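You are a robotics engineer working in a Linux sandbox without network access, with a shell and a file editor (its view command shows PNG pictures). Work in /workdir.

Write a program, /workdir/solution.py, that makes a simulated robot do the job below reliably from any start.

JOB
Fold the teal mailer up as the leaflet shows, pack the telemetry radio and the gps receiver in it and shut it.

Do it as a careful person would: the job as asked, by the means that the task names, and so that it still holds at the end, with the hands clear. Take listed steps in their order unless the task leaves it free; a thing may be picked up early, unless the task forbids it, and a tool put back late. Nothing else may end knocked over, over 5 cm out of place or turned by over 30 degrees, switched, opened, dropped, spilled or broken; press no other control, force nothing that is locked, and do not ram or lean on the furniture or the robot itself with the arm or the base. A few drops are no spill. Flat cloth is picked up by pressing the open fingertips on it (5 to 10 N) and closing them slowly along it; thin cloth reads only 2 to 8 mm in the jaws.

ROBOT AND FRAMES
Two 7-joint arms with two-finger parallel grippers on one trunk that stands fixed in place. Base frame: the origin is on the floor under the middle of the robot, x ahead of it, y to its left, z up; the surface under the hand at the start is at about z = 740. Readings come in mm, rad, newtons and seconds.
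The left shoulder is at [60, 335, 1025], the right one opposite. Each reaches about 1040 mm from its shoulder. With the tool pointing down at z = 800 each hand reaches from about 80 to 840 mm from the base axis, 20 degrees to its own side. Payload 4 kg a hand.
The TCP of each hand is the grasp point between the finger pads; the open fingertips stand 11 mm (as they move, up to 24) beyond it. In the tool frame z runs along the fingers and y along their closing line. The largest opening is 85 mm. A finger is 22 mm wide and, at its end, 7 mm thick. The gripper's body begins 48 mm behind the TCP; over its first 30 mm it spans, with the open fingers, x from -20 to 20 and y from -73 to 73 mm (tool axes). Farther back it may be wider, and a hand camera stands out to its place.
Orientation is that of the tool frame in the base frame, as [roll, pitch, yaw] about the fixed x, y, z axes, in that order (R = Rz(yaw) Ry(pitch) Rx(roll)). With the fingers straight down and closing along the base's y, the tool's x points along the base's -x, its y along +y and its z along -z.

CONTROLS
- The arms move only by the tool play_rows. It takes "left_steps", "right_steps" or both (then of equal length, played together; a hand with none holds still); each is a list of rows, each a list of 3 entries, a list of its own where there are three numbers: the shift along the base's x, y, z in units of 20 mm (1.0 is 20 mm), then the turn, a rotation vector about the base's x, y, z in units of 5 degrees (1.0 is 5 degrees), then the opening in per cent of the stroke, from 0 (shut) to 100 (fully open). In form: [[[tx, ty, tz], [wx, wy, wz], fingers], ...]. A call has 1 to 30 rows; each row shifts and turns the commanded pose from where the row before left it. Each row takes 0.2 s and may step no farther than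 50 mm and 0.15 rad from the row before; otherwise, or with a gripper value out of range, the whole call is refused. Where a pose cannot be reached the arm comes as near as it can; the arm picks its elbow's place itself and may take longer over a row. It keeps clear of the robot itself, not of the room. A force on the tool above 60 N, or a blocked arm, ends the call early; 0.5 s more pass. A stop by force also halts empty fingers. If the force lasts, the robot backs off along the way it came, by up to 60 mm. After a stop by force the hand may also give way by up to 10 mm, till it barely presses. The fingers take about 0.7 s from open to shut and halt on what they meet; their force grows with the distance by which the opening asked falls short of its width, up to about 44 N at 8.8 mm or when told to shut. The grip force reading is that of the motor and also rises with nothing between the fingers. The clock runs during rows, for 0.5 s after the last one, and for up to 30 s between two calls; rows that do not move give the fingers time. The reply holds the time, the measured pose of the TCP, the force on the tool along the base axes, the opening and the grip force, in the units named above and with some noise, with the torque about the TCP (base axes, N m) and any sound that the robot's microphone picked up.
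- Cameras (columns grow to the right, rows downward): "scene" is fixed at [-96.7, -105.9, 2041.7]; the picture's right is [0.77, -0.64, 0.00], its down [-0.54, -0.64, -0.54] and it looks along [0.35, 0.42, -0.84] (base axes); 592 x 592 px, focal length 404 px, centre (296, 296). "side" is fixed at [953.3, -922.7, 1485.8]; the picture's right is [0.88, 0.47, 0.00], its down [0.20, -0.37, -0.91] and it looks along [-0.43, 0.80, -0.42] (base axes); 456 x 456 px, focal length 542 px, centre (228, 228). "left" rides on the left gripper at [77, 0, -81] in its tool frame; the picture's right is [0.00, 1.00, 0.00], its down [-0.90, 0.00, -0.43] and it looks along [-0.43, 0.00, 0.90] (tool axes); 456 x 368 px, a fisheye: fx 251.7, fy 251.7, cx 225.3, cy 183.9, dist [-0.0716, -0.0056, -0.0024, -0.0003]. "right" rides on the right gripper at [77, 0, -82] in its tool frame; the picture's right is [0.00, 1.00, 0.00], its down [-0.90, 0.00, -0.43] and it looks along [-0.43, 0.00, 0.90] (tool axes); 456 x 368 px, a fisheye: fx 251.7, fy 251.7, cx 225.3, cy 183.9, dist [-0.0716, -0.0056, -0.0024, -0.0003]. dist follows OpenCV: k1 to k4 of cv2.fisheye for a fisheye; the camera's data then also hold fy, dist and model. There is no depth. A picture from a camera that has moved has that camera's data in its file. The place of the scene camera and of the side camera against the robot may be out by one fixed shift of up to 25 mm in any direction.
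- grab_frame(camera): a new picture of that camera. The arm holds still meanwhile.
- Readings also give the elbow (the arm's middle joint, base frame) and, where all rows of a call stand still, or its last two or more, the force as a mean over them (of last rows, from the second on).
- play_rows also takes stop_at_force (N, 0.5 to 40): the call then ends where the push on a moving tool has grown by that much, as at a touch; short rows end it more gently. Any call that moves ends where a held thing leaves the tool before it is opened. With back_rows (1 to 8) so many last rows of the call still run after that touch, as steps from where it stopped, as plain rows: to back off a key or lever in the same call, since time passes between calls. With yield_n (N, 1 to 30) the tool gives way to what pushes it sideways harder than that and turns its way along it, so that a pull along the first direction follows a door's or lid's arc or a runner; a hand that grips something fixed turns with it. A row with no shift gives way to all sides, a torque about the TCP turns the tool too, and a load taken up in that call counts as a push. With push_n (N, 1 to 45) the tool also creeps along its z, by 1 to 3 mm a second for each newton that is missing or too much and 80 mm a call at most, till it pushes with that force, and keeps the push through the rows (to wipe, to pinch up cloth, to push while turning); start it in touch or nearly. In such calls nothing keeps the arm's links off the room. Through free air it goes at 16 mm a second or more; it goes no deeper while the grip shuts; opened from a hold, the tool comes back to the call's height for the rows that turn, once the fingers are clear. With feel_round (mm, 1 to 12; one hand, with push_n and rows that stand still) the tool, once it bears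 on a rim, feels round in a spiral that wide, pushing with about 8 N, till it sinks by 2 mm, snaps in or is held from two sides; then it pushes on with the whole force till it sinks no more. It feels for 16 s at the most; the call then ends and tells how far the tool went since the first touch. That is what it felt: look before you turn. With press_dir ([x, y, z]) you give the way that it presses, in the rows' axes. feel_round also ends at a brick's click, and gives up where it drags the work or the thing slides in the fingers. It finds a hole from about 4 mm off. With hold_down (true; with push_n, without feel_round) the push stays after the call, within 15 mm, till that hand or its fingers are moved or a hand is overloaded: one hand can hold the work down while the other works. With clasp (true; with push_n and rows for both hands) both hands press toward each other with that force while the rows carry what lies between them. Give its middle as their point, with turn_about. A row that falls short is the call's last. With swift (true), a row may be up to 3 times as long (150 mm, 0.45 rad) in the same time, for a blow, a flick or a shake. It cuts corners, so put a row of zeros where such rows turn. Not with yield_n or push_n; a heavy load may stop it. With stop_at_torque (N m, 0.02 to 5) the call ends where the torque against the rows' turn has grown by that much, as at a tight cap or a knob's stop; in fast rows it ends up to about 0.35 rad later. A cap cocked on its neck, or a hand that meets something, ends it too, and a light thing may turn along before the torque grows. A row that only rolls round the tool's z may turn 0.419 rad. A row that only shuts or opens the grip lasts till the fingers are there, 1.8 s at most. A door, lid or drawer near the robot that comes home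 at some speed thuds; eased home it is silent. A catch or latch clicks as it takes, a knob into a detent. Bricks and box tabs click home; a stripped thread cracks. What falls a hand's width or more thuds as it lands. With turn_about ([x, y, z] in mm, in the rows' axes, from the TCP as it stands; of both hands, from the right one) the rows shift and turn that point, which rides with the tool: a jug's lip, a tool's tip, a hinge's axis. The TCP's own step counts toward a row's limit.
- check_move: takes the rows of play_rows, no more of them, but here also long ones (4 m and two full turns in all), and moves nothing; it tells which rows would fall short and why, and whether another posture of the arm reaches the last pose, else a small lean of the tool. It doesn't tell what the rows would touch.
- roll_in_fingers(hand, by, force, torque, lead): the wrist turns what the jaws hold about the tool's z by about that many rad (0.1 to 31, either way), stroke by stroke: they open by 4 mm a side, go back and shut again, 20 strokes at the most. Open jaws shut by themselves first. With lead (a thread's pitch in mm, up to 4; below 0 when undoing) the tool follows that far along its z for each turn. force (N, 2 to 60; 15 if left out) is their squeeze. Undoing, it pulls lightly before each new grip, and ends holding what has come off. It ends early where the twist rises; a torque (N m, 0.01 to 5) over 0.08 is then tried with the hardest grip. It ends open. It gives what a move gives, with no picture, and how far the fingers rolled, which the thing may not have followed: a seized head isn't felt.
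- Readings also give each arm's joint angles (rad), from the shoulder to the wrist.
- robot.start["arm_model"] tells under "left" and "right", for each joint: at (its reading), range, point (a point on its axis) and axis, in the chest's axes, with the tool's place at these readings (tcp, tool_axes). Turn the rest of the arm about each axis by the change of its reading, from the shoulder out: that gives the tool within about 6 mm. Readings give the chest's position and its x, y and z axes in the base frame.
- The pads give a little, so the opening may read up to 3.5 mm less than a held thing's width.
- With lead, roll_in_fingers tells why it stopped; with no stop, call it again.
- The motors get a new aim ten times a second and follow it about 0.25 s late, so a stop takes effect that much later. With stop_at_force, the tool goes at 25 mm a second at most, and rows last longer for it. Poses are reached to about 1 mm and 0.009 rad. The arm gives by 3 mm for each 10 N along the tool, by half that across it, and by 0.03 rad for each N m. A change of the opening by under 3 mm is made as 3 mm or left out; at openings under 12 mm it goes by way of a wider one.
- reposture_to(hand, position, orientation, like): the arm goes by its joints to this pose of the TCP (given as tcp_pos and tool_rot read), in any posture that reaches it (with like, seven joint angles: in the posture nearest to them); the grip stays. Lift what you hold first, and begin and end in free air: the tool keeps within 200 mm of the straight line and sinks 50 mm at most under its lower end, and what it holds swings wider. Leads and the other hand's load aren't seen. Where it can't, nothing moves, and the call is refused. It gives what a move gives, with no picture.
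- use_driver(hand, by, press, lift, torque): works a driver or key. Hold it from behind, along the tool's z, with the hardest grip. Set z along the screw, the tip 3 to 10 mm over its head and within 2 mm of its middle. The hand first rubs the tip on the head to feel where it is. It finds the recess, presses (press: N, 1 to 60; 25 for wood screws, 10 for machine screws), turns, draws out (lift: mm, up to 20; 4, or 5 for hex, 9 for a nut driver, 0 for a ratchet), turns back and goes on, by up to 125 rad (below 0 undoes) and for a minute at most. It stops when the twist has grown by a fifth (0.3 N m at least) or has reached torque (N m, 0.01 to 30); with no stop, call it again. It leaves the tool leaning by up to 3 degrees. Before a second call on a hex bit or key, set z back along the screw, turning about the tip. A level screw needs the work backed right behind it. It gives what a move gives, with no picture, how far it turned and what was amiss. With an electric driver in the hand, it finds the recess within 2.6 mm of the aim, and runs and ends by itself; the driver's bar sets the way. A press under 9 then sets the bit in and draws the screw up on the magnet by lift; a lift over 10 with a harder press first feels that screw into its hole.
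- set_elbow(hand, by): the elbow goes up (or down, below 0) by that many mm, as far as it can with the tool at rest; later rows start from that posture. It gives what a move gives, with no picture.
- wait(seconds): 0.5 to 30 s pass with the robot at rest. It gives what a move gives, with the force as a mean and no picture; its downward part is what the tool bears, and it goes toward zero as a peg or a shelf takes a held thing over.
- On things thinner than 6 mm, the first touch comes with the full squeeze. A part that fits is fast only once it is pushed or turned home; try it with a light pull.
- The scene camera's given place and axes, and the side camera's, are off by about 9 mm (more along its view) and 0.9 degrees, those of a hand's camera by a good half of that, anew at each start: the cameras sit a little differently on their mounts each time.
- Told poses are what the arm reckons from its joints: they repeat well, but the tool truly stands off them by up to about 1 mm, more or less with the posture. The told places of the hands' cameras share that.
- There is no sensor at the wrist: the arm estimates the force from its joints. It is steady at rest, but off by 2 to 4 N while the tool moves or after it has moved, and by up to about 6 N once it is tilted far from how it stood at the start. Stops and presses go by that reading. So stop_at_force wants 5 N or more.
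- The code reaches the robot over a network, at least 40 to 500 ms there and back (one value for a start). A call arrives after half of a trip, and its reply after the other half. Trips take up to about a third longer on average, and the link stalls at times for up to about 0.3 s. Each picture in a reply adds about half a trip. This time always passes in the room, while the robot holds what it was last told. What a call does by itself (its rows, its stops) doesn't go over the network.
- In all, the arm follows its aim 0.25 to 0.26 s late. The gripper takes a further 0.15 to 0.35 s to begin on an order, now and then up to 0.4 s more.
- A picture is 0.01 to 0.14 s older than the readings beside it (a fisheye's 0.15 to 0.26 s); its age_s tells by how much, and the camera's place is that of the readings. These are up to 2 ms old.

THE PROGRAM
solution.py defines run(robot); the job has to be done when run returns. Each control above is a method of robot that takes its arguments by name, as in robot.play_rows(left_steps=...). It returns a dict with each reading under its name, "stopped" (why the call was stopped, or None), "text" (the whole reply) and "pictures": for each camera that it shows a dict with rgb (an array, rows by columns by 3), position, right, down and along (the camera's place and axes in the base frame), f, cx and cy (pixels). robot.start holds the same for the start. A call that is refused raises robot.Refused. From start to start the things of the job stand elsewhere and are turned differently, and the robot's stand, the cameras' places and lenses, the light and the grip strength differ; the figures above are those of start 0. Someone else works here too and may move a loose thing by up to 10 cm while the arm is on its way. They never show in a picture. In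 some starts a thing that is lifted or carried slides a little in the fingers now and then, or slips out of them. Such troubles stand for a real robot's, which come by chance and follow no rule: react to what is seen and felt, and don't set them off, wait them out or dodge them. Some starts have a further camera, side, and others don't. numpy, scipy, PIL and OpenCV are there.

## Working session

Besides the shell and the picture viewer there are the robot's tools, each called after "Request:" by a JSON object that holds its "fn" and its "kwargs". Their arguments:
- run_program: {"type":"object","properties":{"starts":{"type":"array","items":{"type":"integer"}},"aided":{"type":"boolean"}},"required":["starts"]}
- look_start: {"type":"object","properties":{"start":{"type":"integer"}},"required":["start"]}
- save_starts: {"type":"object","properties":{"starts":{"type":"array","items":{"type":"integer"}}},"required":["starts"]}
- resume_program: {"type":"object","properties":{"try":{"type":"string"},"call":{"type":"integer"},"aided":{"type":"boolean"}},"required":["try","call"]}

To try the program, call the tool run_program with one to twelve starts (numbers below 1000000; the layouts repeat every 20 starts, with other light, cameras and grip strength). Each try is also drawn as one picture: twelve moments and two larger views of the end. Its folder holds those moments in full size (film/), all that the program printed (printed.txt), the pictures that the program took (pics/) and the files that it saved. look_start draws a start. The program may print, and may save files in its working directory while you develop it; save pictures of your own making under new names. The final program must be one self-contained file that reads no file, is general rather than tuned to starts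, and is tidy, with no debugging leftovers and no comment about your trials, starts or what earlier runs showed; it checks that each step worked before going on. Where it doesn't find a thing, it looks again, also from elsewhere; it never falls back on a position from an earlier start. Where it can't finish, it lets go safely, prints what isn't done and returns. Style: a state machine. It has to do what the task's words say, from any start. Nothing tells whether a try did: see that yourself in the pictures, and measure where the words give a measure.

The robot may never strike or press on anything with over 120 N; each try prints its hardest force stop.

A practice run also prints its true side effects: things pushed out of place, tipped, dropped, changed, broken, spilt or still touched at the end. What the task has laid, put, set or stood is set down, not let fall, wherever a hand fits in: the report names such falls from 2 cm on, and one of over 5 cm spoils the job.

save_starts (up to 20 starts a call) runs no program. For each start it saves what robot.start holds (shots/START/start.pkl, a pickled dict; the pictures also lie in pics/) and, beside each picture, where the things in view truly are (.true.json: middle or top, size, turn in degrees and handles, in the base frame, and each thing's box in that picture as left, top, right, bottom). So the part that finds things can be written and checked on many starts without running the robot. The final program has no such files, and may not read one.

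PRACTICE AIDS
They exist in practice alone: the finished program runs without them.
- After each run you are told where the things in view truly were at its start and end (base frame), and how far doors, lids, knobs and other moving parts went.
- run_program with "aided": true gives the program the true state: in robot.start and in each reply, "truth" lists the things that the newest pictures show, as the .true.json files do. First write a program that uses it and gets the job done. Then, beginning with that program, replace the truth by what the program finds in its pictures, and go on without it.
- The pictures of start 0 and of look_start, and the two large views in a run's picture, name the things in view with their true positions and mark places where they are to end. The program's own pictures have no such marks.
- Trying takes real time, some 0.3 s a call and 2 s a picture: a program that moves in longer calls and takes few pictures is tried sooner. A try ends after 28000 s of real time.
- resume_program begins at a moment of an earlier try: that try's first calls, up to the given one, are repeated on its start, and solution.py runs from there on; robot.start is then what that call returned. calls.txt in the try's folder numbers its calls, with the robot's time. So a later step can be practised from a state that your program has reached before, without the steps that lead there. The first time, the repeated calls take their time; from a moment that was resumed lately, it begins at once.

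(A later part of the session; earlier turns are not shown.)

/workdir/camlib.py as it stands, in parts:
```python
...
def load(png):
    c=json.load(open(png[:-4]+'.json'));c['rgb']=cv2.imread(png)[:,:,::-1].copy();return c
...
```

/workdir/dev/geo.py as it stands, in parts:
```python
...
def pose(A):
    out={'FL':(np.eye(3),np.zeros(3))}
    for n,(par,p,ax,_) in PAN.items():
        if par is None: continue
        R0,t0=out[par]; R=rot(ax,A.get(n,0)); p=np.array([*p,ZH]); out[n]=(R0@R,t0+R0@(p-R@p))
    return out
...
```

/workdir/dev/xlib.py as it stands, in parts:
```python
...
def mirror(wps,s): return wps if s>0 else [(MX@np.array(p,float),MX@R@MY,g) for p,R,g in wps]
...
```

Request:
{"fn": "resume_program", "kwargs": {"try": "runs/025_start5", "call": 201, "aided": true}}

```text
start 5: the program ran to its end; ended at 463 s after 35 calls; force stops 0; side effects: none; picture: runs/027_start5/film.png
truly, at the start (base frame, mm): teal mailer middle [502.0, 51.0, 741.0], turned -88.0 degrees; telemetry radio middle [673.0, 293.0, 748.0], turned 66.0 degrees; teal mailer inside top [506.0, 51.0, 743.0], turned -88.0 degrees; gps receiver middle [495.0, -283.0, 748.0], turned -111.0 degrees; teal mailer left inner wall middle [495.0, 234.0, 741.0], turned to 0.0 degrees (shut 90.0, open 0.0); teal mailer left wall top middle [496.0, 202.0, 741.0], turned to 0.0 degrees (shut 90.0, open 0.0); teal mailer left outer wall middle [498.0, 169.0, 741.0], turned to -0.0 degrees (shut 90.0, open 0.0); teal mailer left back ear middle [580.0, 163.0, 741.0], turned to 0.0 degrees (shut 90.0, open 0.0); teal mailer left front ear middle [416.0, 156.0, 741.0], turned to -0.0 degrees (shut 90.0, open 0.0); teal mailer left lid wing middle [664.0, 156.0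, 741.0], turned to 0.0 degrees (shut 90.0, open 0.0); teal mailer right inner wall middle [509.0, -132.0, 741.0], turned to 0.0 degrees (shut 90.0, open 0.0); teal mailer back wall middle [586.0, 54.0, 741.0], turned to -0.0 degrees (shut 90.0, open 0.0); teal mailer front wall middle [419.0, 48.0, 741.0], turned to 0.0 degrees (shut 90.0, open 0.0); teal mailer right wall top middle [508.0, -100.0, 741.0], turned to 0.0 degrees (shut 90.0, open 0.0); teal mailer right outer wall middle [507.0, -67.0, 741.0], turned to -0.0 degrees (shut 90.0, open 0.0); teal mailer lid middle [668.0, 57.0, 741.0], turned to -0.0 degrees (shut 90.0, open 0.0)
truly, at the end (base frame, mm): teal mailer middle [501.0, 23.0, 741.0], turned -88.0 degrees; telemetry radio middle [673.0, 293.0, 748.0], turned 66.0 degrees; gps receiver middle [495.0, -283.0, 748.0], turned -111.0 degrees; teal mailer right wall top middle [503.0, -63.0, 801.0], turned to 88.0 degrees (shut 90.0, open 0.0); teal mailer lid middle [502.0, 23.0, 799.0], turned to 90.5 degrees (shut 90.0, open 0.0); teal mailer right front ear middle [473.0, -63.0, 770.0], turned to 89.6 degrees (shut 90.0, open 0.0); teal mailer left wall top middle [499.0, 108.0, 800.0], turned to 91.1 degrees (shut 90.0, open 0.0); teal mailer tuck flap middle [450.0, 21.0, 772.0], turned to 89.1 degrees (shut 90.0, open 0.0); teal mailer front wall middle [447.0, 21.0, 771.0], turned to 89.3 degrees (shut 90.0, open 0.0); teal mailer right lid wing middle [504.0, -50.0, 778.0], turned to 100.6 degrees (shut 90.0, open 0.0); teal mailer right outer wall middle [504.0, -66.0, 771.0], turned to 89.5 degrees (shut 90.0, open 0.0); teal mailer right inner wall middle [503.0, -59.0, 772.0], turned to 91.3 degrees (shut 90.0, open 0.0); teal mailer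 left inner wall middle [499.0, 104.0, 771.0], turned to 88.2 degrees (shut 90.0, open 0.0); teal mailer left outer wall middle [499.0, 111.0, 771.0], turned to 89.5 degrees (shut 90.0, open 0.0); teal mailer back wall middle [555.0, 24.0, 771.0], turned to 91.1 degrees (shut 90.0, open 0.0); leaflet middle [889.0, -6.0, 873.0], turned -92.0 degrees
truly, parts that move: teal mailer left inner wall turns from 90 (shut) to 0 (open) degrees: 0 at the start, 0 to 88.2 on the way, 88.2 at the end; teal mailer left wall top turns from 90 (shut) to 0 (open) degrees: 0 at the start, 0 to 91.2 on the way, 91.1 at the end; teal mailer left outer wall turns from 90 (shut) to 0 (open) degrees: -0 at the start, -0 to 89.5 on the way, 89.5 at the end; teal mailer left back ear turns from 90 (shut) to 0 (open) degrees: 0 at the start, 0 to 0 on the way, 0 at the end; teal mailer left front ear turns from 90 (shut) to 0 (open) degrees: -0 at the start, -0 to -0 on the way, -0 at the end; teal mailer left lid wing turns from 90 (shut) to 0 (open) degrees: 0 at the start, 0 to 172 on the way, 103.3 at the end; teal mailer right inner wall turns from 90 (shut) to 0 (open) degrees: 0 at the start, 0 to 91.3 on the way, 91.3 at the end; teal mailer back wall turns from 90 (shut) to 0 (open) degrees: -0 at the start, -0 to 91.1 on the way, 91.1 at the end
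```

```bash
cd /workdir; ./ll 1 220
```

```text
#2 bear l p(-48,54,107) e(0,0,4) F(-4,-2,7) w7 B=89 F=90 LI=88 LW=172 LO=90 LT=91 RFE=90 RI=91 RO=90 RT=88 T=21 |d0,0,0 y-0 t0 
#5 tuck r p(27,55,158) e(-1,-1,3) F(1,-1,5) w62 LID=2 RW=101 T=103 |d1,0,2 y1 t1 
#7 untuck r p(27,71,236) e(0,0,0) F(1,-1,-1) w61 T=57 |d1,0,1 y1 t1 
#10 hold r p(89,-31,68) e(-1,0,10) F(5,-2,16) w0 LID=-0 |d1,0,0 y1 t0 
#11 unwing l p(-198,49,149) e(2,-1,-1) F(0,0,-2) w62 LW=104 |d1,0,0 y1 t0 
#15 fold l p(-18,49,180) e(2,-1,-1) F(2,-1,0) w55 LID=4 T=64 |d0,0,0 y0 t0 
#16 fold l p(-18,41,161) e(3,-1,1) F(1,-1,4) w46 LID=5 T=94 |d0,0,0 y0 t0 
#17 vee l p(-18,28,143) e(2,-2,2) F(0,-1,6) w37 LID=12 T=116 |d0,0,0 y0 t0 
#18 arc l p(-17,-1,121) e(3,-2,1) F(-1,-2,4) w37 LID=35 |d-0,2,0 y-1 t0 
#19 arc l p(-18,-14,97) e(3,-1,2) F(1,0,2) w42 LID=50 |d-0,2,0 y-1 t0 
#20 arc l p(-18,-18,83) e(2,-2,1) F(2,-2,3) w46 LID=60 T=114 |d-0,2,0 y-1 t0 
#21 arc l p(-17,-20,75) e(3,-2,1) F(0,-2,4) w50 LID=65 T=110 |d-0,2,0 y-1 t0 
#25 let l p(-20,-31,81) e(0,0,0) F(2,-1,0) w43 RW=102 T=104 |d-3,-2,0 y1 t0 
#26 shut l p(-20,-38,78) e(0,3,8) F(-2,-1,12) w44 LID=70 RW=109 T=103 |d-4,-5,0 y3 t0 
#27 shut l p(-20,-41,66) e(0,1,4) F(0,0,3) w44 LID=81 RW=108 T=97 |d-5,-5,0 y3 t0 
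#28 shut l p(-20,-42,55) e(0,0,1) F(1,0,1) w44 LID=90 RW=101 T=89 |d-5,-5,0 y3 t0 
#29 held l p(-20,-42,55) e(0,0,1) F(2,0,1) w44  |d-5,-5,0 y3 t0 
#35 rest r p(116,-31,129) e(0,0,0) F(2,0,-3) w0 B=91 F=89 LI=88 LW=103 LO=90 LT=91 LID=90 RFE=90 RI=91 RW=101 RO=90 RT=88 T=89 |d-5,-5,0 y3 t0 
```

View /workdir/runs/027_start5/sheet.png

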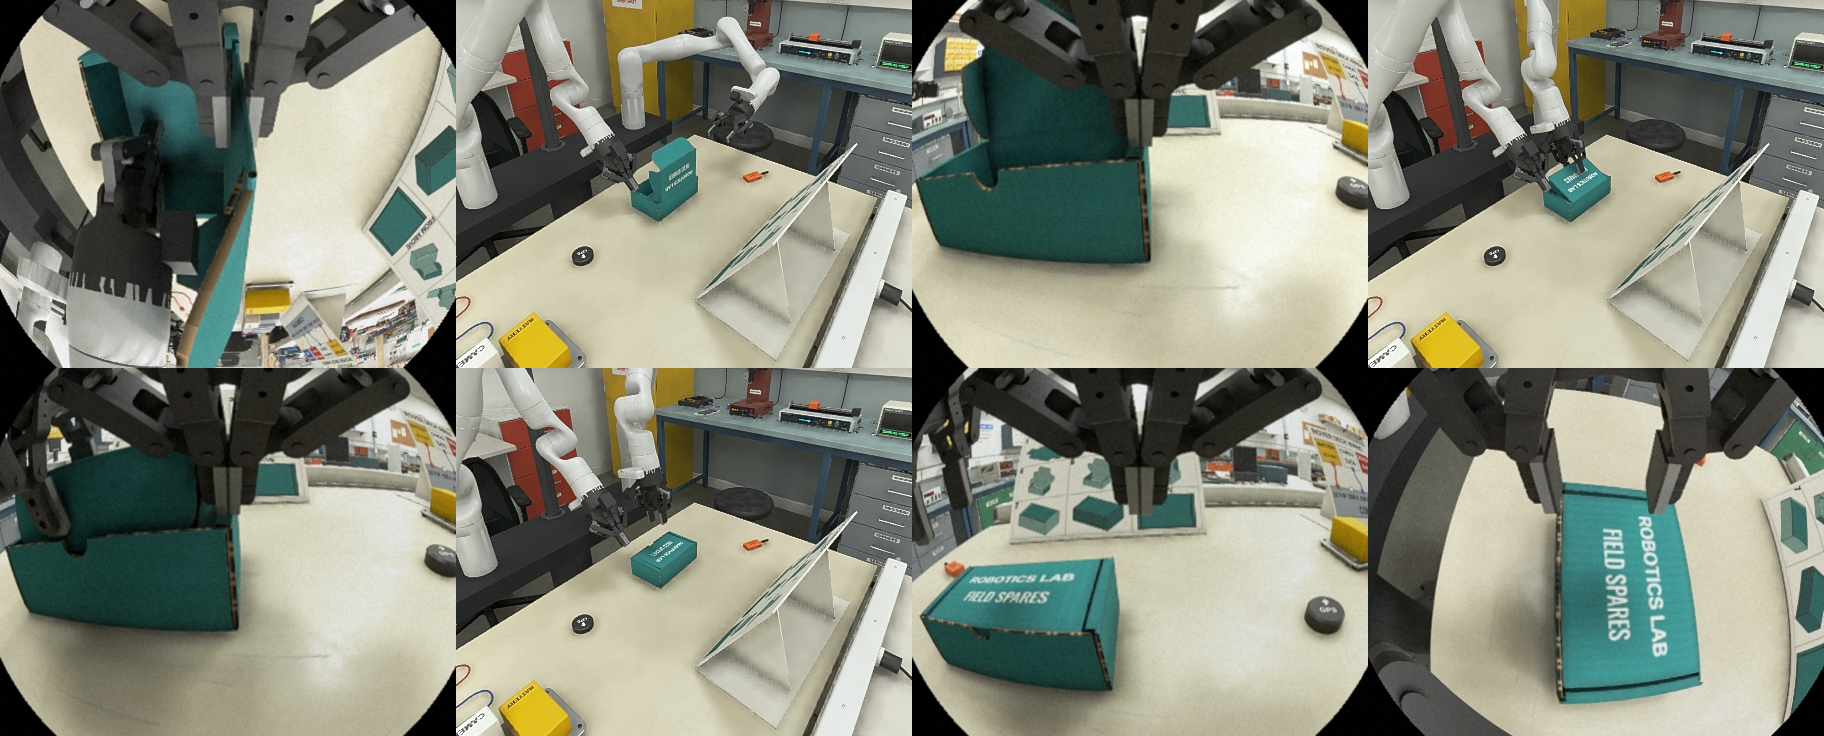

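```bash
cd /workdir; cat camlib.py; python - <<'EOF'
import json,pickle,glob,numpy as np
for i in range(20):
    T={}
    for f in glob.glob(f'shots/{i}/pics/*.true.json'):
        d=json.load(open(f)); t=d['things'] if isinstance(d,dict) else d
        for x in t: T[x['name']]=x
    s=pickle.load(open(f'shots/{i}/start.pkl','rb'))
    f=lambda n:(' %4d %4d %4d'%(*T[n]['centre'][:2],T[n]['yaw']) if n in T else '    -    -    -')
    p=s['pictures']['scene']
    print('%2d'%i,'M',f('teal mailer'),' R',f('telemetry radio'),' G',f('gps receiver'),' L',f('leaflet'),' cams',''.join(c[:2] for c in s['pictures']),np.round(p['position']).astype(int),int(p['f']),p['rgb'].shape[:2], [n for n in T if 'mailer' not in n and n not in('telemetry radio','gps receiver','leaflet')])
print(T['telemetry radio'],T['gps receiver'],T.get('leaflet')); print(s.keys()); print(s['text'][:1500])
EOF
```

```text
import numpy as np,cv2,json
def project(c,P):
    d=np.asarray(P,float)-np.asarray(c['position'])
    x=d@np.asarray(c['right']);y=d@np.asarray(c['down']);z=d@np.asarray(c['along'])
    if c.get('model')=='fisheye':
        r=np.hypot(x,y)+1e-9;t=np.arctan2(r,z);k=c['dist'];t2=t*t
        s=t*(1+t2*(k[0]+t2*(k[1]+t2*(k[2]+t2*k[3]))))/r
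        s=np.where(t>1.3,1e3,s)
        return np.stack([c['cx']+c['f']*x*s,c['cy']+c.get('fy',c['f'])*y*s],-1)
    return np.stack([c['cx']+c['f']*x/z,c['cy']+c['f']*y/z],-1)
def load(png):
    c=json.load(open(png[:-4]+'.json'));c['rgb']=cv2.imread(png)[:,:,::-1].copy();return c
def rect(c,o,ex,ey,xr,yr,s):
    xs=np.arange(xr[0],xr[1],1/s);ys=np.arange(yr[1],yr[0],-1/s)
    X,Y=np.meshgrid(xs,ys);P=np.asarray(o)+X[...,None]*np.asarray(ex)+Y[...,None]*np.asarray(ey)
    uv=project(c,P).astype(np.float32)
    return cv2.remap(c['rgb'],uv[...,0],uv[...,1],cv2.INTER_CUBIC)
 0 M   433  -46  -42  R   450  255  165  G   362 -260  -20  L     -    -    -  cams scrilesi [ -97 -106 2042] 404 (592, 592) []
 1 M   426   43  -78  R   511  325 -122  G   443 -304 -109  L     -    -    -  cams scrilesi [ 197 -272 2056] 378 (592, 592) []
 2 M   584   25  -62  R   368  195  -73  G   807 -212  103  L   821  349  -42  cams scrilesi [ 390 -334 2148] 358 (592, 592) []
 3 M   414  -33 -112  R   481  231  -25  G   515 -328 -179  L     -    -    -  cams scrilesi [1163 -771 1819] 631 (592, 592) []
 4 M   573   41   25  R   707  335  -61  G   646 -132  -80  L     -    -    -  cams scrilesi [  33  149 2108] 350 (592, 592) []
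 5 M   502   51  -88  R   673  293   66  G   495 -283 -111  L     -    -    -  cams scrilesi [  40  -73 2129] 386 (592, 592) []
 6 M   538 -125   57  R   594  179  -71  G   558 -343 -180  L     -    -    -  cams scrilesi [  43    5 1470] 259 (592, 592) []
 7 M   453 -107  140  R   547   89 -156  G   495 -412  122  L     -    -    -  cams scrilesi [1470 -220 2285] 482 (592, 592) []
 8 M   535  170 -141  R   590  368   14  G   492 -306  169  L     -    -    -  cams scrilesi [  22    0 1451] 266 (592, 592) []
 9 M   493   52  -97  R   593  336  -71  G   533 -284   85  L     -    -    -  cams scrilesi [  14    2 1445] 242 (592, 592) []
10 M   403   94  147  R   481  309  -92  G   413 -278  -87  L     -    -    -  cams scrilesi [1071 -276 1857] 362 (592, 592) []
11 M   532 -214  -34  R   455  177  117  G   597 -456  -39  L     -    -    -  cams scrilesi [1547  -48 1894] 319 (592, 592) []
12 M   429   70  -72  R   549  310  161  G   694  -42  -33  L     -    -    -  cams scrilesi [  37   10 1465] 285 (592, 592) []
13 M   537  -39 -115  R   473  221   11  G   551 -268 -102  L     -    -    -  cams scrilesi [ 130 -142 2081] 381 (592, 592) []
14 M   570  -25 -132  R   525  203  -58  G   625 -354  137  L     -    -    -  cams scrilesi [ -80  -70 2097] 408 (592, 592) []
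15 M   502  -68  -69  R   581  179  -18  G   528 -351   69  L     -    -    -  cams scrilesi [-176 -493 2202] 522 (592, 592) []
16 M   566  -51 -152  R   714  232  149  G   458 -308  -27  L     -    -    -  cams scrilesi [  51  -11 1482] 284 (592, 592) []
17 M   579   80  160  R   491  300  -59  G   608 -241 -126  L     -    -    -  cams scrilesi [ -54 1737 1985] 611 (592, 592) []
18 M   336  109  -67  R   403  397   40  G   549 -101   52  L   790   38  -92  cams scrilesi [ 919 -205 1771] 412 (592, 592) []
19 M   379   10  -97  R   421  246 -126  G   548 -338 -169  L     -    -    -  cams scrilesi [1702  -93 2039] 432 (592, 592) []
{'name': 'telemetry radio', 'centre': [421.0, 246.0, 748.0], 'size': [95.0, 32.0, 16.0], 'yaw': -126.0, 'tilt': 0, 'foot_top_z': [740.0, 756.0], 'box': [216, 60, 281, 112]} {'name': 'gps receiver', 'centre': [548.0, -338.0, 748.0], 'size': [52.0, 52.0, 16.0], 'yaw': -169.0, 'tilt': 0, 'foot_top_z': [740.0, 756.0], 'box': [-9, 163, 4, 187]} None
dict_keys(['stopped', 'text', 'time_s', 'left_tcp_pos', 'left_tool_rot', 'left_contact_force', 'left_moment', 'left_width', 'left_finger_force', 'left_joint angles', 'left_elbow', 'right_tcp_pos', 'right_tool_rot', 'right_contact_force', 'right_moment', 'right_width', 'right_finger_force', 'right_joint angles', 'right_elbow', 'chest position', 'chest axes', 'pictures', 'arm_model'])
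time_s: 0.0
left_tcp_pos: [498.1, 216.8, 1002.9]
left_tool_rot: [-3.14, 0.0, 3.14]
left_contact_force: [0.0, 0.0, 0.0]
left_moment: [0.0, 0.0, 0.0]
left_width: 85.1
left_finger_force: 0.1
left_joint angles: [-0.215, 0.473, -0.714, 1.511, 0.316, 1.276, 2.606]
left_elbow: [241.9, 377.0, 1401.0]
right_tcp_pos: [504.8, -201.4, 988.8]
right_tool_rot: [3.142, 0.0, -3.142]
right_contact_force: [0.0, 0.0, 0.0]
right_moment: [0.0, 0.0, 0.0]
right_width: 85.1
right_finger_force: 0.2
right_joint angles: [-0.253, 0.559, -0.866, 1.499, 0.435, 1.285, 2.48]
right_elbow: [270.1, -392.0, 1384.1]
chest position: [0.1, -0.1, 1024.9]
chest axes: [[1.0, 0.0, 0.0], [0.0, 1.0, 0.0], [0.0, 0.0, 1.0]]
```

```bash
cd /workdir; python -c "
import pickle,cv2,numpy as np
S=pickle.load(open('runs/002_start0/snaps.pkl','rb'))
ims=[s[0]['rgb'][::-1,::-1,::-1] for s in S[7:15]]
cv2.imwrite('v/a.png',np.vstack([np.hstack(ims[:4]),np.hstack(ims[4:])]))
print({k:(v if k!='rgb' else v.shape) for k,v in S[11][0].items()})
"
```

```text
{'position': array([353.6, 255.8, 902.1]), 'right': array([-4.e-04,  1.e+00, -3.e-04]), 'down': array([9.043e-01, 5.000e-04, 4.269e-01]), 'along': array([ 4.269e-01, -1.000e-04, -9.043e-01]), 'f': 251.7, 'cx': 225.3, 'cy': 183.9, 'fy': 251.7, 'dist': array([-0.0716, -0.0056, -0.0024, -0.0003]), 'model': 'fisheye', 'age_s': 0.178, 'rgb': (368, 456, 3)}
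```

View /workdir/v/a.png

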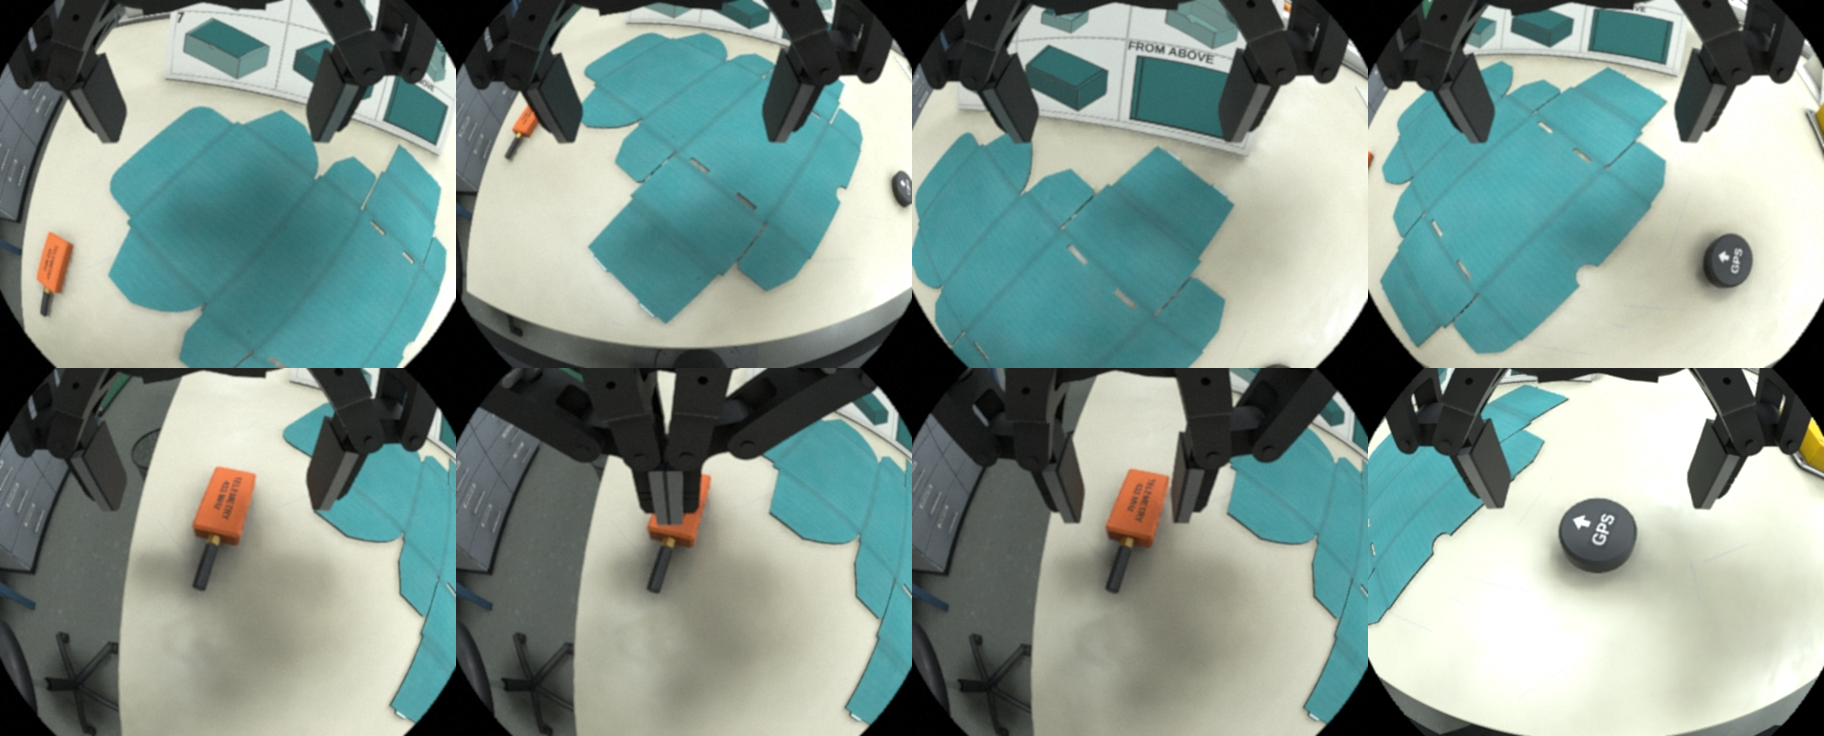

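```bash
cd /workdir; mkdir -p src; cat > src/a_base.py <<'EOF'
"""Fold the teal mailer, pack the telemetry radio and the gps receiver in it, and shut it.

Lengths are in mm and angles in degrees. The bench frame has its origin on the table's plane under
the robot, x to the right, y ahead and z up. The mailer's frame has its origin under the middle of
its floor and y toward the lid. Strokes are written for the right side and mirrored for the left.
"""
import re
from collections import namedtuple

import cv2
import numpy as np
from scipy import ndimage
from scipy.spatial.transform import Rotation

RIGHT, LEFT = 1, -1
HAND = {RIGHT: 'right', LEFT: 'left'}
UP = np.array([0.0, 0.0, 1.0])
BENCH_AXES = np.array([[0.0, 1.0, 0.0], [-1.0, 0.0, 0.0], [0.0, 0.0, 1.0]])
BENCH_ORIGIN = np.array([0.0, 0.0, 740.0])
STROKE = 85.0
FINGER_HALF_WIDTH, FINGER_THICKNESS = 11.0, 7.2


class Trouble(Exception):
    """A step did not go as it should; the state machine looks again and decides what to do."""


# ---------------------------------------------------------------- geometry

def vec(*parts):
    return np.array(parts, float)


def unit(v):
    return np.asarray(v, float) / np.linalg.norm(v)


def sind(a):
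    return np.sin(np.radians(a))


def cosd(a):
    return np.cos(np.radians(a))


def heading(v):
    return np.degrees(np.arctan2(v[1], v[0]))


def wrap(a):
    return (a + 180.0) % 360.0 - 180.0


def turn(axis, angle):
    x, y, z = unit(axis)
    cross = np.array([[0, -z, y], [z, 0, -x], [-y, x, 0]])
    return np.eye(3) + sind(angle) * cross + (1 - cosd(angle)) * cross @ cross


def stance(lean=0.0, toward=0.0, camera=-90.0):
    """Tool axes: fingers down and the camera at that heading, then the wrist leant toward a heading."""
    down = np.array([[cosd(camera), sind(camera), 0], [sind(camera), -cosd(camera), 0], [0, 0, -1]])
    return turn((-sind(toward), cosd(toward), 0), lean) @ down


def tip_reach(gap):
    """How far the fingertips stand beyond the TCP at this opening."""
    return np.sqrt(57.49 ** 2 - (gap / 2 - 5.7) ** 2) - 33.0


def tip_radius(axes, direction, gap=0.0):
    """How far the fingertips' corners stand out from their middle along a direction."""
    return (FINGER_HALF_WIDTH * abs(direction @ axes[:, 0])
            + (gap / 2 + FINGER_THICKNESS) * abs(direction @ axes[:, 1]))


class Way(namedtuple('Way', 'tip axes gap')):
    """A pose of a hand: the point between its fingertips, its axes and its opening."""

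    def __new__(cls, tip, axes, gap=0.0):
        return super().__new__(cls, np.asarray(tip, float), axes, float(gap))

    def by(self, x=0.0, y=0.0, z=0.0, gap=None):
        return Way(self.tip + (x, y, z), self.axes, self.gap if gap is None else gap)

    def on(self, side):
        flip = vec(side, 1, 1)
        return Way(self.tip * flip, flip[:, None] * self.axes * vec(1, side, 1), self.gap)

    def placed(self, pose):
        spin = turn(UP, pose[2])
        return Way(spin @ self.tip + (pose[0], pose[1], 0), spin @ self.axes, self.gap)

    @property
    def tcp(self):
        return self.tip - self.axes[:, 2] * tip_reach(self.gap)


def placed(points, pose):
    """Points of a frame with this pose (x, y, heading), in the frame around it."""
    points = np.asarray(points, float)
    n = points.shape[-1]
    return points @ turn(UP, pose[2])[:n, :n].T + vec(pose[0], pose[1], 0)[:n]


def inverse(pose):
    return vec(*placed(-np.asarray(pose[:2], float), (0, 0, -pose[2])), -pose[2])


# ---------------------------------------------------------------- the arms

class Arms:
    """Turns hand poses in the bench frame into rows, and keeps track of what was last asked."""

    def __init__(self, robot):
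        self.robot = robot
        self.state = robot.start
        self.heard = ''
        self.aim = {}
        for side in HAND:
            self.aim[side] = self.measured(side)

    def measured(self, side):
        name = HAND[side]
        axes = BENCH_AXES.T @ Rotation.from_euler('xyz', self.state[name + '_tool_rot']).as_matrix()
        tcp = (self.state[name + '_tcp_pos'] - BENCH_ORIGIN) @ BENCH_AXES
        gap = float(np.clip(self.width(side), 0, STROKE))
        return Way(tcp + axes[:, 2] * tip_reach(gap), axes, gap)

    def width(self, side):
        return self.state[HAND[side] + '_width']

    def force(self, side):
        return np.asarray(self.state[HAND[side] + '_contact_force']) @ BENCH_AXES

    def settle(self, side):
        """Take the measured pose for the commanded one: right in free air and after a stop."""
        now, gap = self.measured(side), self.aim[side].gap
        self.aim[side] = Way(now.tcp + now.axes[:, 2] * tip_reach(gap), now.axes, gap)

    def wait(self, seconds):
        self.note(self.robot.wait(seconds=seconds))

    def note(self, reply):
        self.state = reply
        self.heard += ' '.join(re.findall(r'heard: (.*)', reply['text'])) + ' '

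    @staticmethod
    def rows(start, path, step):
        """For each row: its entries, the pose that it ends in and the number of its waypoint."""
        out = []
        for number, way in enumerate(path):
            shift = way.tcp - start.tcp
            twist = Rotation.from_matrix(way.axes @ start.axes.T).as_rotvec()
            count = int(max(1, np.ceil(np.linalg.norm(shift) / step), np.ceil(np.linalg.norm(twist) / 0.13)))
            marks = np.round(np.outer(np.arange(count + 1) / count, shift), 1)
            for k in range(1, count + 1):
                axes = Rotation.from_rotvec(twist * k / count).as_matrix() @ start.axes
                end = Way(start.tcp + marks[k] + axes[:, 2] * tip_reach(way.gap), axes, way.gap)
                row = [(BENCH_AXES @ (marks[k] - marks[k - 1]) / 20).tolist(),
                       (BENCH_AXES @ np.degrees(twist) / count / 5).tolist(),
                       float(np.clip(100 * way.gap / STROKE, 0, 100))]
                out.append((row, end, number))
            start = out[-1][1]
        return out

    def play(self, paths, step=40.0, free=False, carrying=False, touch=None):
        """Move one hand or both through waypoints. Returns False where a touch or a loss ended it."""
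        paths = {side: list(path) for side, path in paths.items()}
        options = {'stop_at_force': touch} if touch else {}
        for _ in range(40):
            plans = {side: self.rows(self.aim[side], path, step) for side, path in paths.items()}
            longest = max(len(plan) for plan in plans.values())
            count = min(longest, 30)
            for plan in plans.values():
                row, end, number = plan[-1]
                plan += [([[0, 0, 0], [0, 0, 0], row[2]], end, number)] * (longest - len(plan))
            steps = {HAND[side] + '_steps': [p[0] for p in plan[:count]] for side, plan in plans.items()}
            self.note(self.robot.play_rows(**steps, **options))
            text, stopped = self.state['text'], self.state['stopped']
            broke_off = re.search(r'stopped in row (\d+)', text)
            done = int(broke_off.group(1)) - 1 if stopped and broke_off else count
            for side, plan in plans.items():
                self.aim[side] = plan[min(done, count - 1)][1]
                paths[side] = paths[side][plan[min(done, longest - 1)][2]:]
                if stopped or 'out of reach' in text:
                    self.settle(side)
            if 'held thing left' in text:
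                if carrying:
                    return False
            elif stopped and touch:
                return False
            elif stopped or 'out of reach' in text:
                raise Trouble(str(stopped or 'a pose is out of reach'))
            elif count == longest:
                for side in paths if free else ():
                    self.settle(side)
                return True
        raise Trouble('a move does not come to its end')

    def picture(self, side):
        return self.robot.grab_frame(camera=HAND[side])['pictures'][HAND[side]]


def eye(target, axes, distance, gap=STROKE):
    """The hand's pose from which its camera sees a point well clear of the fingers."""
    return Way(target + axes @ (vec(-77, 0, 81 + tip_reach(gap)) - distance * unit((-0.2, 0, 1))), axes, gap)
EOF
cat > solution.py <<'EOF'
import sys,pickle; sys.path.insert(0,'/workdir/src')
from a_base import *
def run(robot):
    A=Arms(robot); out=[]; T={}
    def snap(s,tag):
        r=robot.grab_frame(camera=HAND[s]); t=r.get('truth') or []
        t=t.get('things',[]) if isinstance(t,dict) else t
        T.update({x['name']:x for x in t})
        out.append(dict(tag=tag,side=s,pic=r['pictures'][HAND[s]],state={k:v for k,v in A.state.items() if k not in('pictures','truth')},truth=t))
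    def go(p):
        try: A.play(p,free=True)
        except Trouble as e: print('trouble',e,A.state['text'][-200:])
    for x,y,cam in ((170,370,-90),(430,370,-115)):
        go({s:[Way((x,y,310),stance(camera=cam),85).on(s)] for s in HAND})
        for s in HAND: snap(s,'map')
    m=T['teal mailer']; pose=(-m['centre'][1],m['centre'][0],m['yaw']+90); c=placed((0,50,0),pose)
    for s in HAND:
        for R,d in ((stance(),320),(stance(22,0,180),300),(stance(25,-45,-135),260)):
            w=eye(vec(0,0,0),R,d).on(s).by(*c); go({s:[w]}); snap(s,'cal')
        go({s:[Way((400,400,280),stance(camera=-115),85).on(s)]})
    pickle.dump(dict(views=out,truth=T),open('survey.pkl','wb'))
EOF
python -c "
import sys; sys.path[:0]=['src','dev']
from a_base import *; import xlib
print(np.abs(stance(22,10,170)-xlib.O(10,22,170)).max(), np.abs(Way((1,2,3),stance(22,10,170)).on(-1).axes-xlib.mirror([([0,0,0],xlib.O(10,22,170),0)],-1)[0][1]).max())
for R,d in ((stance(),320),(stance(22,0,180),300),(stance(25,-45,-135),260)): print(eye(vec(0,0,0),R,d).tip)"
```

```text
1.1102230246251565e-16 1.1102230246251565e-16
[ -0.   14.2 221.6]
[ 92.5  -0.  180.5]
[ 67.  -30.3 147.5]
```

Request:
{"fn": "run_program", "kwargs": {"starts": [0,1,2,3,4,5,6,7,8,9], "aided": true}}

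```text
start 0: the program ran to its end; ended at 29 s after 20 calls; force stops 0; side effects: none; picture: runs/028_start0/film.png
truly, at the start (base frame, mm): teal mailer middle [433.0, -46.0, 741.0], turned -42.0 degrees; telemetry radio middle [450.0, 255.0, 748.0], turned 165.0 degrees; teal mailer inside top [436.0, -43.0, 743.0], turned -42.0 degrees; gps receiver middle [362.0, -260.0, 748.0], turned -20.0 degrees; teal mailer left lid wing middle [470.0, 143.0, 741.0], turned to 0.0 degrees (shut 90.0, open 0.0); teal mailer tuck flap middle [596.0, 135.0, 741.0], turned to -0.0 degrees (shut 90.0, open 0.0); teal mailer lid middle [544.0, 77.0, 741.0], turned to -0.0 degrees (shut 90.0, open 0.0); teal mailer left back ear middle [407.0, 87.0, 741.0], turned to 0.0 degrees (shut 90.0, open 0.0); teal mailer back wall middle [489.0, 16.0, 741.0], turned to -0.0 degrees (shut 90.0, open 0.0); teal mailer right lid wing middle [617.0, 11.0, 741.0], turned to 0.0 degrees (shut 90.0, open 0.0); teal mailer right front ear middle [459.0, -180.0, 741.0], turned to -0.0 degrees (shut 90.0, open 0.0); teal mailer right inner wall middle [570.0, -169.0, 741.0], turned to 0.0 degrees (shut 90.0, open 0.0); teal mailer right wall top middle [546.0, -147.0, 741.0], turned to 0.0 degrees (shut 90.0, open 0.0); teal mailer left outer wall middle [345.0, 32.0, 741.0], turned to -0.0 degrees (shut 90.0, open 0.0); teal mailer right outer wall middle [521.0, -125.0, 741.0], turned to -0.0 degrees (shut 90.0, open 0.0); teal mailer right back ear middle [569.0, -58.0, 741.0], turned to 0.0 degrees (shut 90.0, open 0.0)
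truly, at the end (base frame, mm): teal mailer middle [433.0, -46.0, 741.0], turned -42.0 degrees; telemetry radio middle [450.0, 255.0, 748.0], turned 165.0 degrees; teal mailer inside top [436.0, -43.0, 743.0], turned -42.0 degrees; gps receiver middle [362.0, -260.0, 748.0], turned -20.0 degrees; teal mailer right front ear middle [459.0, -180.0, 741.0], turned to -0.0 degrees (shut 90.0, open 0.0); teal mailer left lid wing middle [470.0, 143.0, 741.0], turned to 0.0 degrees (shut 90.0, open 0.0); teal mailer right inner wall middle [570.0, -169.0, 741.0], turned to 0.0 degrees (shut 90.0, open 0.0); teal mailer right wall top middle [546.0, -147.0, 741.0], turned to 0.0 degrees (shut 90.0, open 0.0); teal mailer front wall middle [378.0, -108.0, 741.0], turned to 0.0 degrees (shut 90.0, open 0.0); teal mailer right outer wall middle [521.0, -125.0, 741.0], turned to -0.0 degrees (shut 90.0, open 0.0); teal mailer left back ear middle [407.0, 87.0, 741.0], turned to 0.0 degrees (shut 90.0, open 0.0); teal mailer tuck flap middle [596.0, 135.0, 741.0], turned to -0.0 degrees (shut 90.0, open 0.0); teal mailer left inner wall middle [297.0, 76.0, 741.0], turned to 0.0 degrees (shut 90.0, open 0.0)
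truly, parts that move: teal mailer left lid wing turns from 90 (shut) to 0 (open) degrees: 0 at the start, 0 to 0 on the way, 0 at the end; teal mailer tuck flap turns from 90 (shut) to 0 (open) degrees: -0 at the start, -0 to -0 on the way, -0 at the end; teal mailer lid turns from 90 (shut) to 0 (open) degrees: -0 at the start, -0 to -0 on the way, -0 at the end; teal mailer left back ear turns from 90 (shut) to 0 (open) degrees: 0 at the start, 0 to 0 on the way, 0 at the end; teal mailer back wall turns from 90 (shut) to 0 (open) degrees: -0 at the start, -0 to -0 on the way, -0 at the end; teal mailer right lid wing turns from 90 (shut) to 0 (open) degrees: 0 at the start, 0 to 0 on the way, 0 at the end; teal mailer right front ear turns from 90 (shut) to 0 (open) degrees: -0 at the start, -0 to -0 on the way, -0 at the end; teal mailer right inner wall turns from 90 (shut) to 0 (open) degrees: 0 at the start, 0 to 0 on the way, 0 at the end

start 1: the program ran to its end; ended at 33 s after 20 calls; force stops 0; side effects: none; picture: runs/028_start1/film.png
truly, at the start (base frame, mm): teal mailer middle [426.0, 43.0, 741.0], turned -78.0 degrees; telemetry radio middle [511.0, 325.0, 748.0], turned -122.0 degrees; teal mailer inside top [430.0, 44.0, 743.0], turned -78.0 degrees; gps receiver middle [443.0, -304.0, 748.0], turned -109.0 degrees; teal mailer right inner wall middle [465.0, -136.0, 741.0], turned to 0.0 degrees (shut 90.0, open 0.0); teal mailer right wall top middle [458.0, -104.0, 741.0], turned to 0.0 degrees (shut 90.0, open 0.0); teal mailer right outer wall middle [451.0, -72.0, 741.0], turned to -0.0 degrees (shut 90.0, open 0.0); teal mailer right front ear middle [369.0, -81.0, 741.0], turned to -0.0 degrees (shut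 90.0, open 0.0); teal mailer left wall top middle [394.0, 190.0, 741.0], turned to 0.0 degrees (shut 90.0, open 0.0); teal mailer left outer wall middle [401.0, 158.0, 741.0], turned to -0.0 degrees (shut 90.0, open 0.0); teal mailer left inner wall middle [388.0, 222.0, 741.0], turned to 0.0 degrees (shut 90.0, open 0.0); teal mailer left back ear middle [484.0, 167.0, 741.0], turned to 0.0 degrees (shut 90.0, open 0.0); teal mailer right back ear middle [530.0, -46.0, 741.0], turned to 0.0 degrees (shut 90.0, open 0.0); teal mailer left front ear middle [323.0, 132.0, 741.0], turned to -0.0 degrees (shut 90.0, open 0.0); teal mailer left lid wing middle [568.0, 174.0, 741.0], turned to 0.0 degrees (shut 90.0, open 0.0); teal mailer back wall middle [508.0, 61.0, 741.0], turned to -0.0 degrees (shut 90.0, open 0.0)
truly, at the end (base frame, mm): teal mailer middle [426.0, 43.0, 741.0], turned -78.0 degrees; telemetry radio middle [511.0, 325.0, 748.0], turned -122.0 degrees; teal mailer inside top [430.0, 44.0, 743.0], turned -78.0 degrees; gps receiver middle [443.0, -304.0, 748.0], turned -109.0 degrees; teal mailer left inner wall middle [388.0, 222.0, 741.0], turned to 0.0 degrees (shut 90.0, open 0.0); teal mailer left wall top middle [394.0, 190.0, 741.0], turned to 0.0 degrees (shut 90.0, open 0.0); teal mailer left outer wall middle [401.0, 158.0, 741.0], turned to -0.0 degrees (shut 90.0, open 0.0); teal mailer left back ear middle [484.0, 167.0, 741.0], turned to 0.0 degrees (shut 90.0, open 0.0); teal mailer right inner wall middle [465.0, -136.0, 741.0], turned to 0.0 degrees (shut 90.0, open 0.0); teal mailer left front ear middle [323.0, 132.0, 741.0], turned to -0.0 degrees (shut 90.0, open 0.0); teal mailer left lid wing middle [568.0, 174.0, 741.0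], turned to 0.0 degrees (shut 90.0, open 0.0); teal mailer right wall top middle [458.0, -104.0, 741.0], turned to 0.0 degrees (shut 90.0, open 0.0); teal mailer right front ear middle [369.0, -81.0, 741.0], turned to -0.0 degrees (shut 90.0, open 0.0); teal mailer right outer wall middle [451.0, -72.0, 741.0], turned to -0.0 degrees (shut 90.0, open 0.0)
truly, parts that move: teal mailer right inner wall turns from 90 (shut) to 0 (open) degrees: 0 at the start, 0 to 0 on the way, 0 at the end; teal mailer right wall top turns from 90 (shut) to 0 (open) degrees: 0 at the start, 0 to 0 on the way, 0 at the end; teal mailer right outer wall turns from 90 (shut) to 0 (open) degrees: -0 at the start, -0 to -0 on the way, -0 at the end; teal mailer right front ear turns from 90 (shut) to 0 (open) degrees: -0 at the start, -0 to -0 on the way, -0 at the end; teal mailer left wall top turns from 90 (shut) to 0 (open) degrees: 0 at the start, 0 to 0 on the way, 0 at the end; teal mailer left outer wall turns from 90 (shut) to 0 (open) degrees: -0 at the start, -0 to -0 on the way, -0 at the end; teal mailer left inner wall turns from 90 (shut) to 0 (open) degrees: 0 at the start, 0 to 0 on the way, 0 at the end; teal mailer left back ear turns from 90 (shut) to 0 (open) degrees: 0 at the start, 0 to 0 on the way, 0 at the end

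start 2: the program ran to its end; ended at 30 s after 20 calls; force stops 0; side effects: none; picture: runs/028_start2/film.png
truly, at the start (base frame, mm): teal mailer middle [584.0, 25.0, 741.0], turned -62.0 degrees; telemetry radio middle [368.0, 195.0, 748.0], turned -73.0 degrees; teal mailer inside top [587.0, 27.0, 743.0], turned -62.0 degrees; gps receiver middle [807.0, -212.0, 748.0], turned 103.0 degrees; teal mailer left inner wall middle [497.0, 186.0, 741.0], turned to 0.0 degrees (shut 90.0, open 0.0); teal mailer left wall top middle [512.0, 158.0, 741.0], turned to 0.0 degrees (shut 90.0, open 0.0); teal mailer left outer wall middle [527.0, 129.0, 741.0], turned to -0.0 degrees (shut 90.0, open 0.0); teal mailer left back ear middle [604.0, 160.0, 741.0], turned to 0.0 degrees (shut 90.0, open 0.0); teal mailer left front ear middle [460.0, 82.0, 741.0], turned to -0.0 degrees (shut 90.0, open 0.0); teal mailer left lid wing middle [683.0, 191.0, 741.0], turned to 0.0 degrees (shut 90.0, open 0.0); teal mailer back wall middle [657.0, 65.0, 741.0], turned to -0.0 degrees (shut 90.0, open 0.0); teal mailer front wall middle [510.0, -15.0, 741.0], turned to 0.0 degrees (shut 90.0, open 0.0); teal mailer lid middle [729.0, 104.0, 741.0], turned to -0.0 degrees (shut 90.0, open 0.0); teal mailer right front ear middle [563.0, -110.0, 741.0], turned to -0.0 degrees (shut 90.0, open 0.0); leaflet middle [821.0, 349.0, 873.0], turned -42.0 degrees; teal mailer tuck flap middle [798.0, 141.0, 741.0], turned to -0.0 degrees (shut 90.0, open 0.0)
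truly, at the end (base frame, mm): teal mailer middle [584.0, 25.0, 741.0], turned -62.0 degrees; telemetry radio middle [368.0, 195.0, 748.0], turned -73.0 degrees; teal mailer inside top [587.0, 27.0, 743.0], turned -62.0 degrees; gps receiver middle [807.0, -212.0, 748.0], turned 103.0 degrees; teal mailer left inner wall middle [497.0, 186.0, 741.0], turned to 0.0 degrees (shut 90.0, open 0.0); teal mailer left wall top middle [512.0, 158.0, 741.0], turned to 0.0 degrees (shut 90.0, open 0.0); teal mailer left outer wall middle [527.0, 129.0, 741.0], turned to -0.0 degrees (shut 90.0, open 0.0); teal mailer left back ear middle [604.0, 160.0, 741.0], turned to 0.0 degrees (shut 90.0, open 0.0); teal mailer left front ear middle [460.0, 82.0, 741.0], turned to -0.0 degrees (shut 90.0, open 0.0); teal mailer right front ear middle [563.0, -110.0, 741.0], turned to -0.0 degrees (shut 90.0, open 0.0)
truly, parts that move: teal mailer left inner wall turns from 90 (shut) to 0 (open) degrees: 0 at the start, 0 to 0 on the way, 0 at the end; teal mailer left wall top turns from 90 (shut) to 0 (open) degrees: 0 at the start, 0 to 0 on the way, 0 at the end; teal mailer left outer wall turns from 90 (shut) to 0 (open) degrees: -0 at the start, -0 to -0 on the way, -0 at the end; teal mailer left back ear turns from 90 (shut) to 0 (open) degrees: 0 at the start, 0 to 0 on the way, 0 at the end; teal mailer left front ear turns from 90 (shut) to 0 (open) degrees: -0 at the start, -0 to -0 on the way, -0 at the end; teal mailer left lid wing turns from 90 (shut) to 0 (open) degrees: 0 at the start, 0 to 0 on the way, 0 at the end; teal mailer back wall turns from 90 (shut) to 0 (open) degrees: -0 at the start, -0 to -0 on the way, -0 at the end; teal mailer front wall turns from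 90 (shut) to 0 (open) degrees: 0 at the start, 0 to 0 on the way, 0 at the end
trouble a pose is out of reach der); short by 6.0 mm and 0.0 rad)
right joints allow a turn about the tool's z of: [5.585, -0.524]
chest position: [-0.1, -0.0, 1024.8]
chest axes: [[1.0, 0.0, 0.0], [0.0, 1.0, 0.0], [0.0, 0.0, 1.0]]

start 3: the program ran to its end; ended at 37 s after 20 calls; force stops 0; side effects: none; picture: runs/028_start3/film.png
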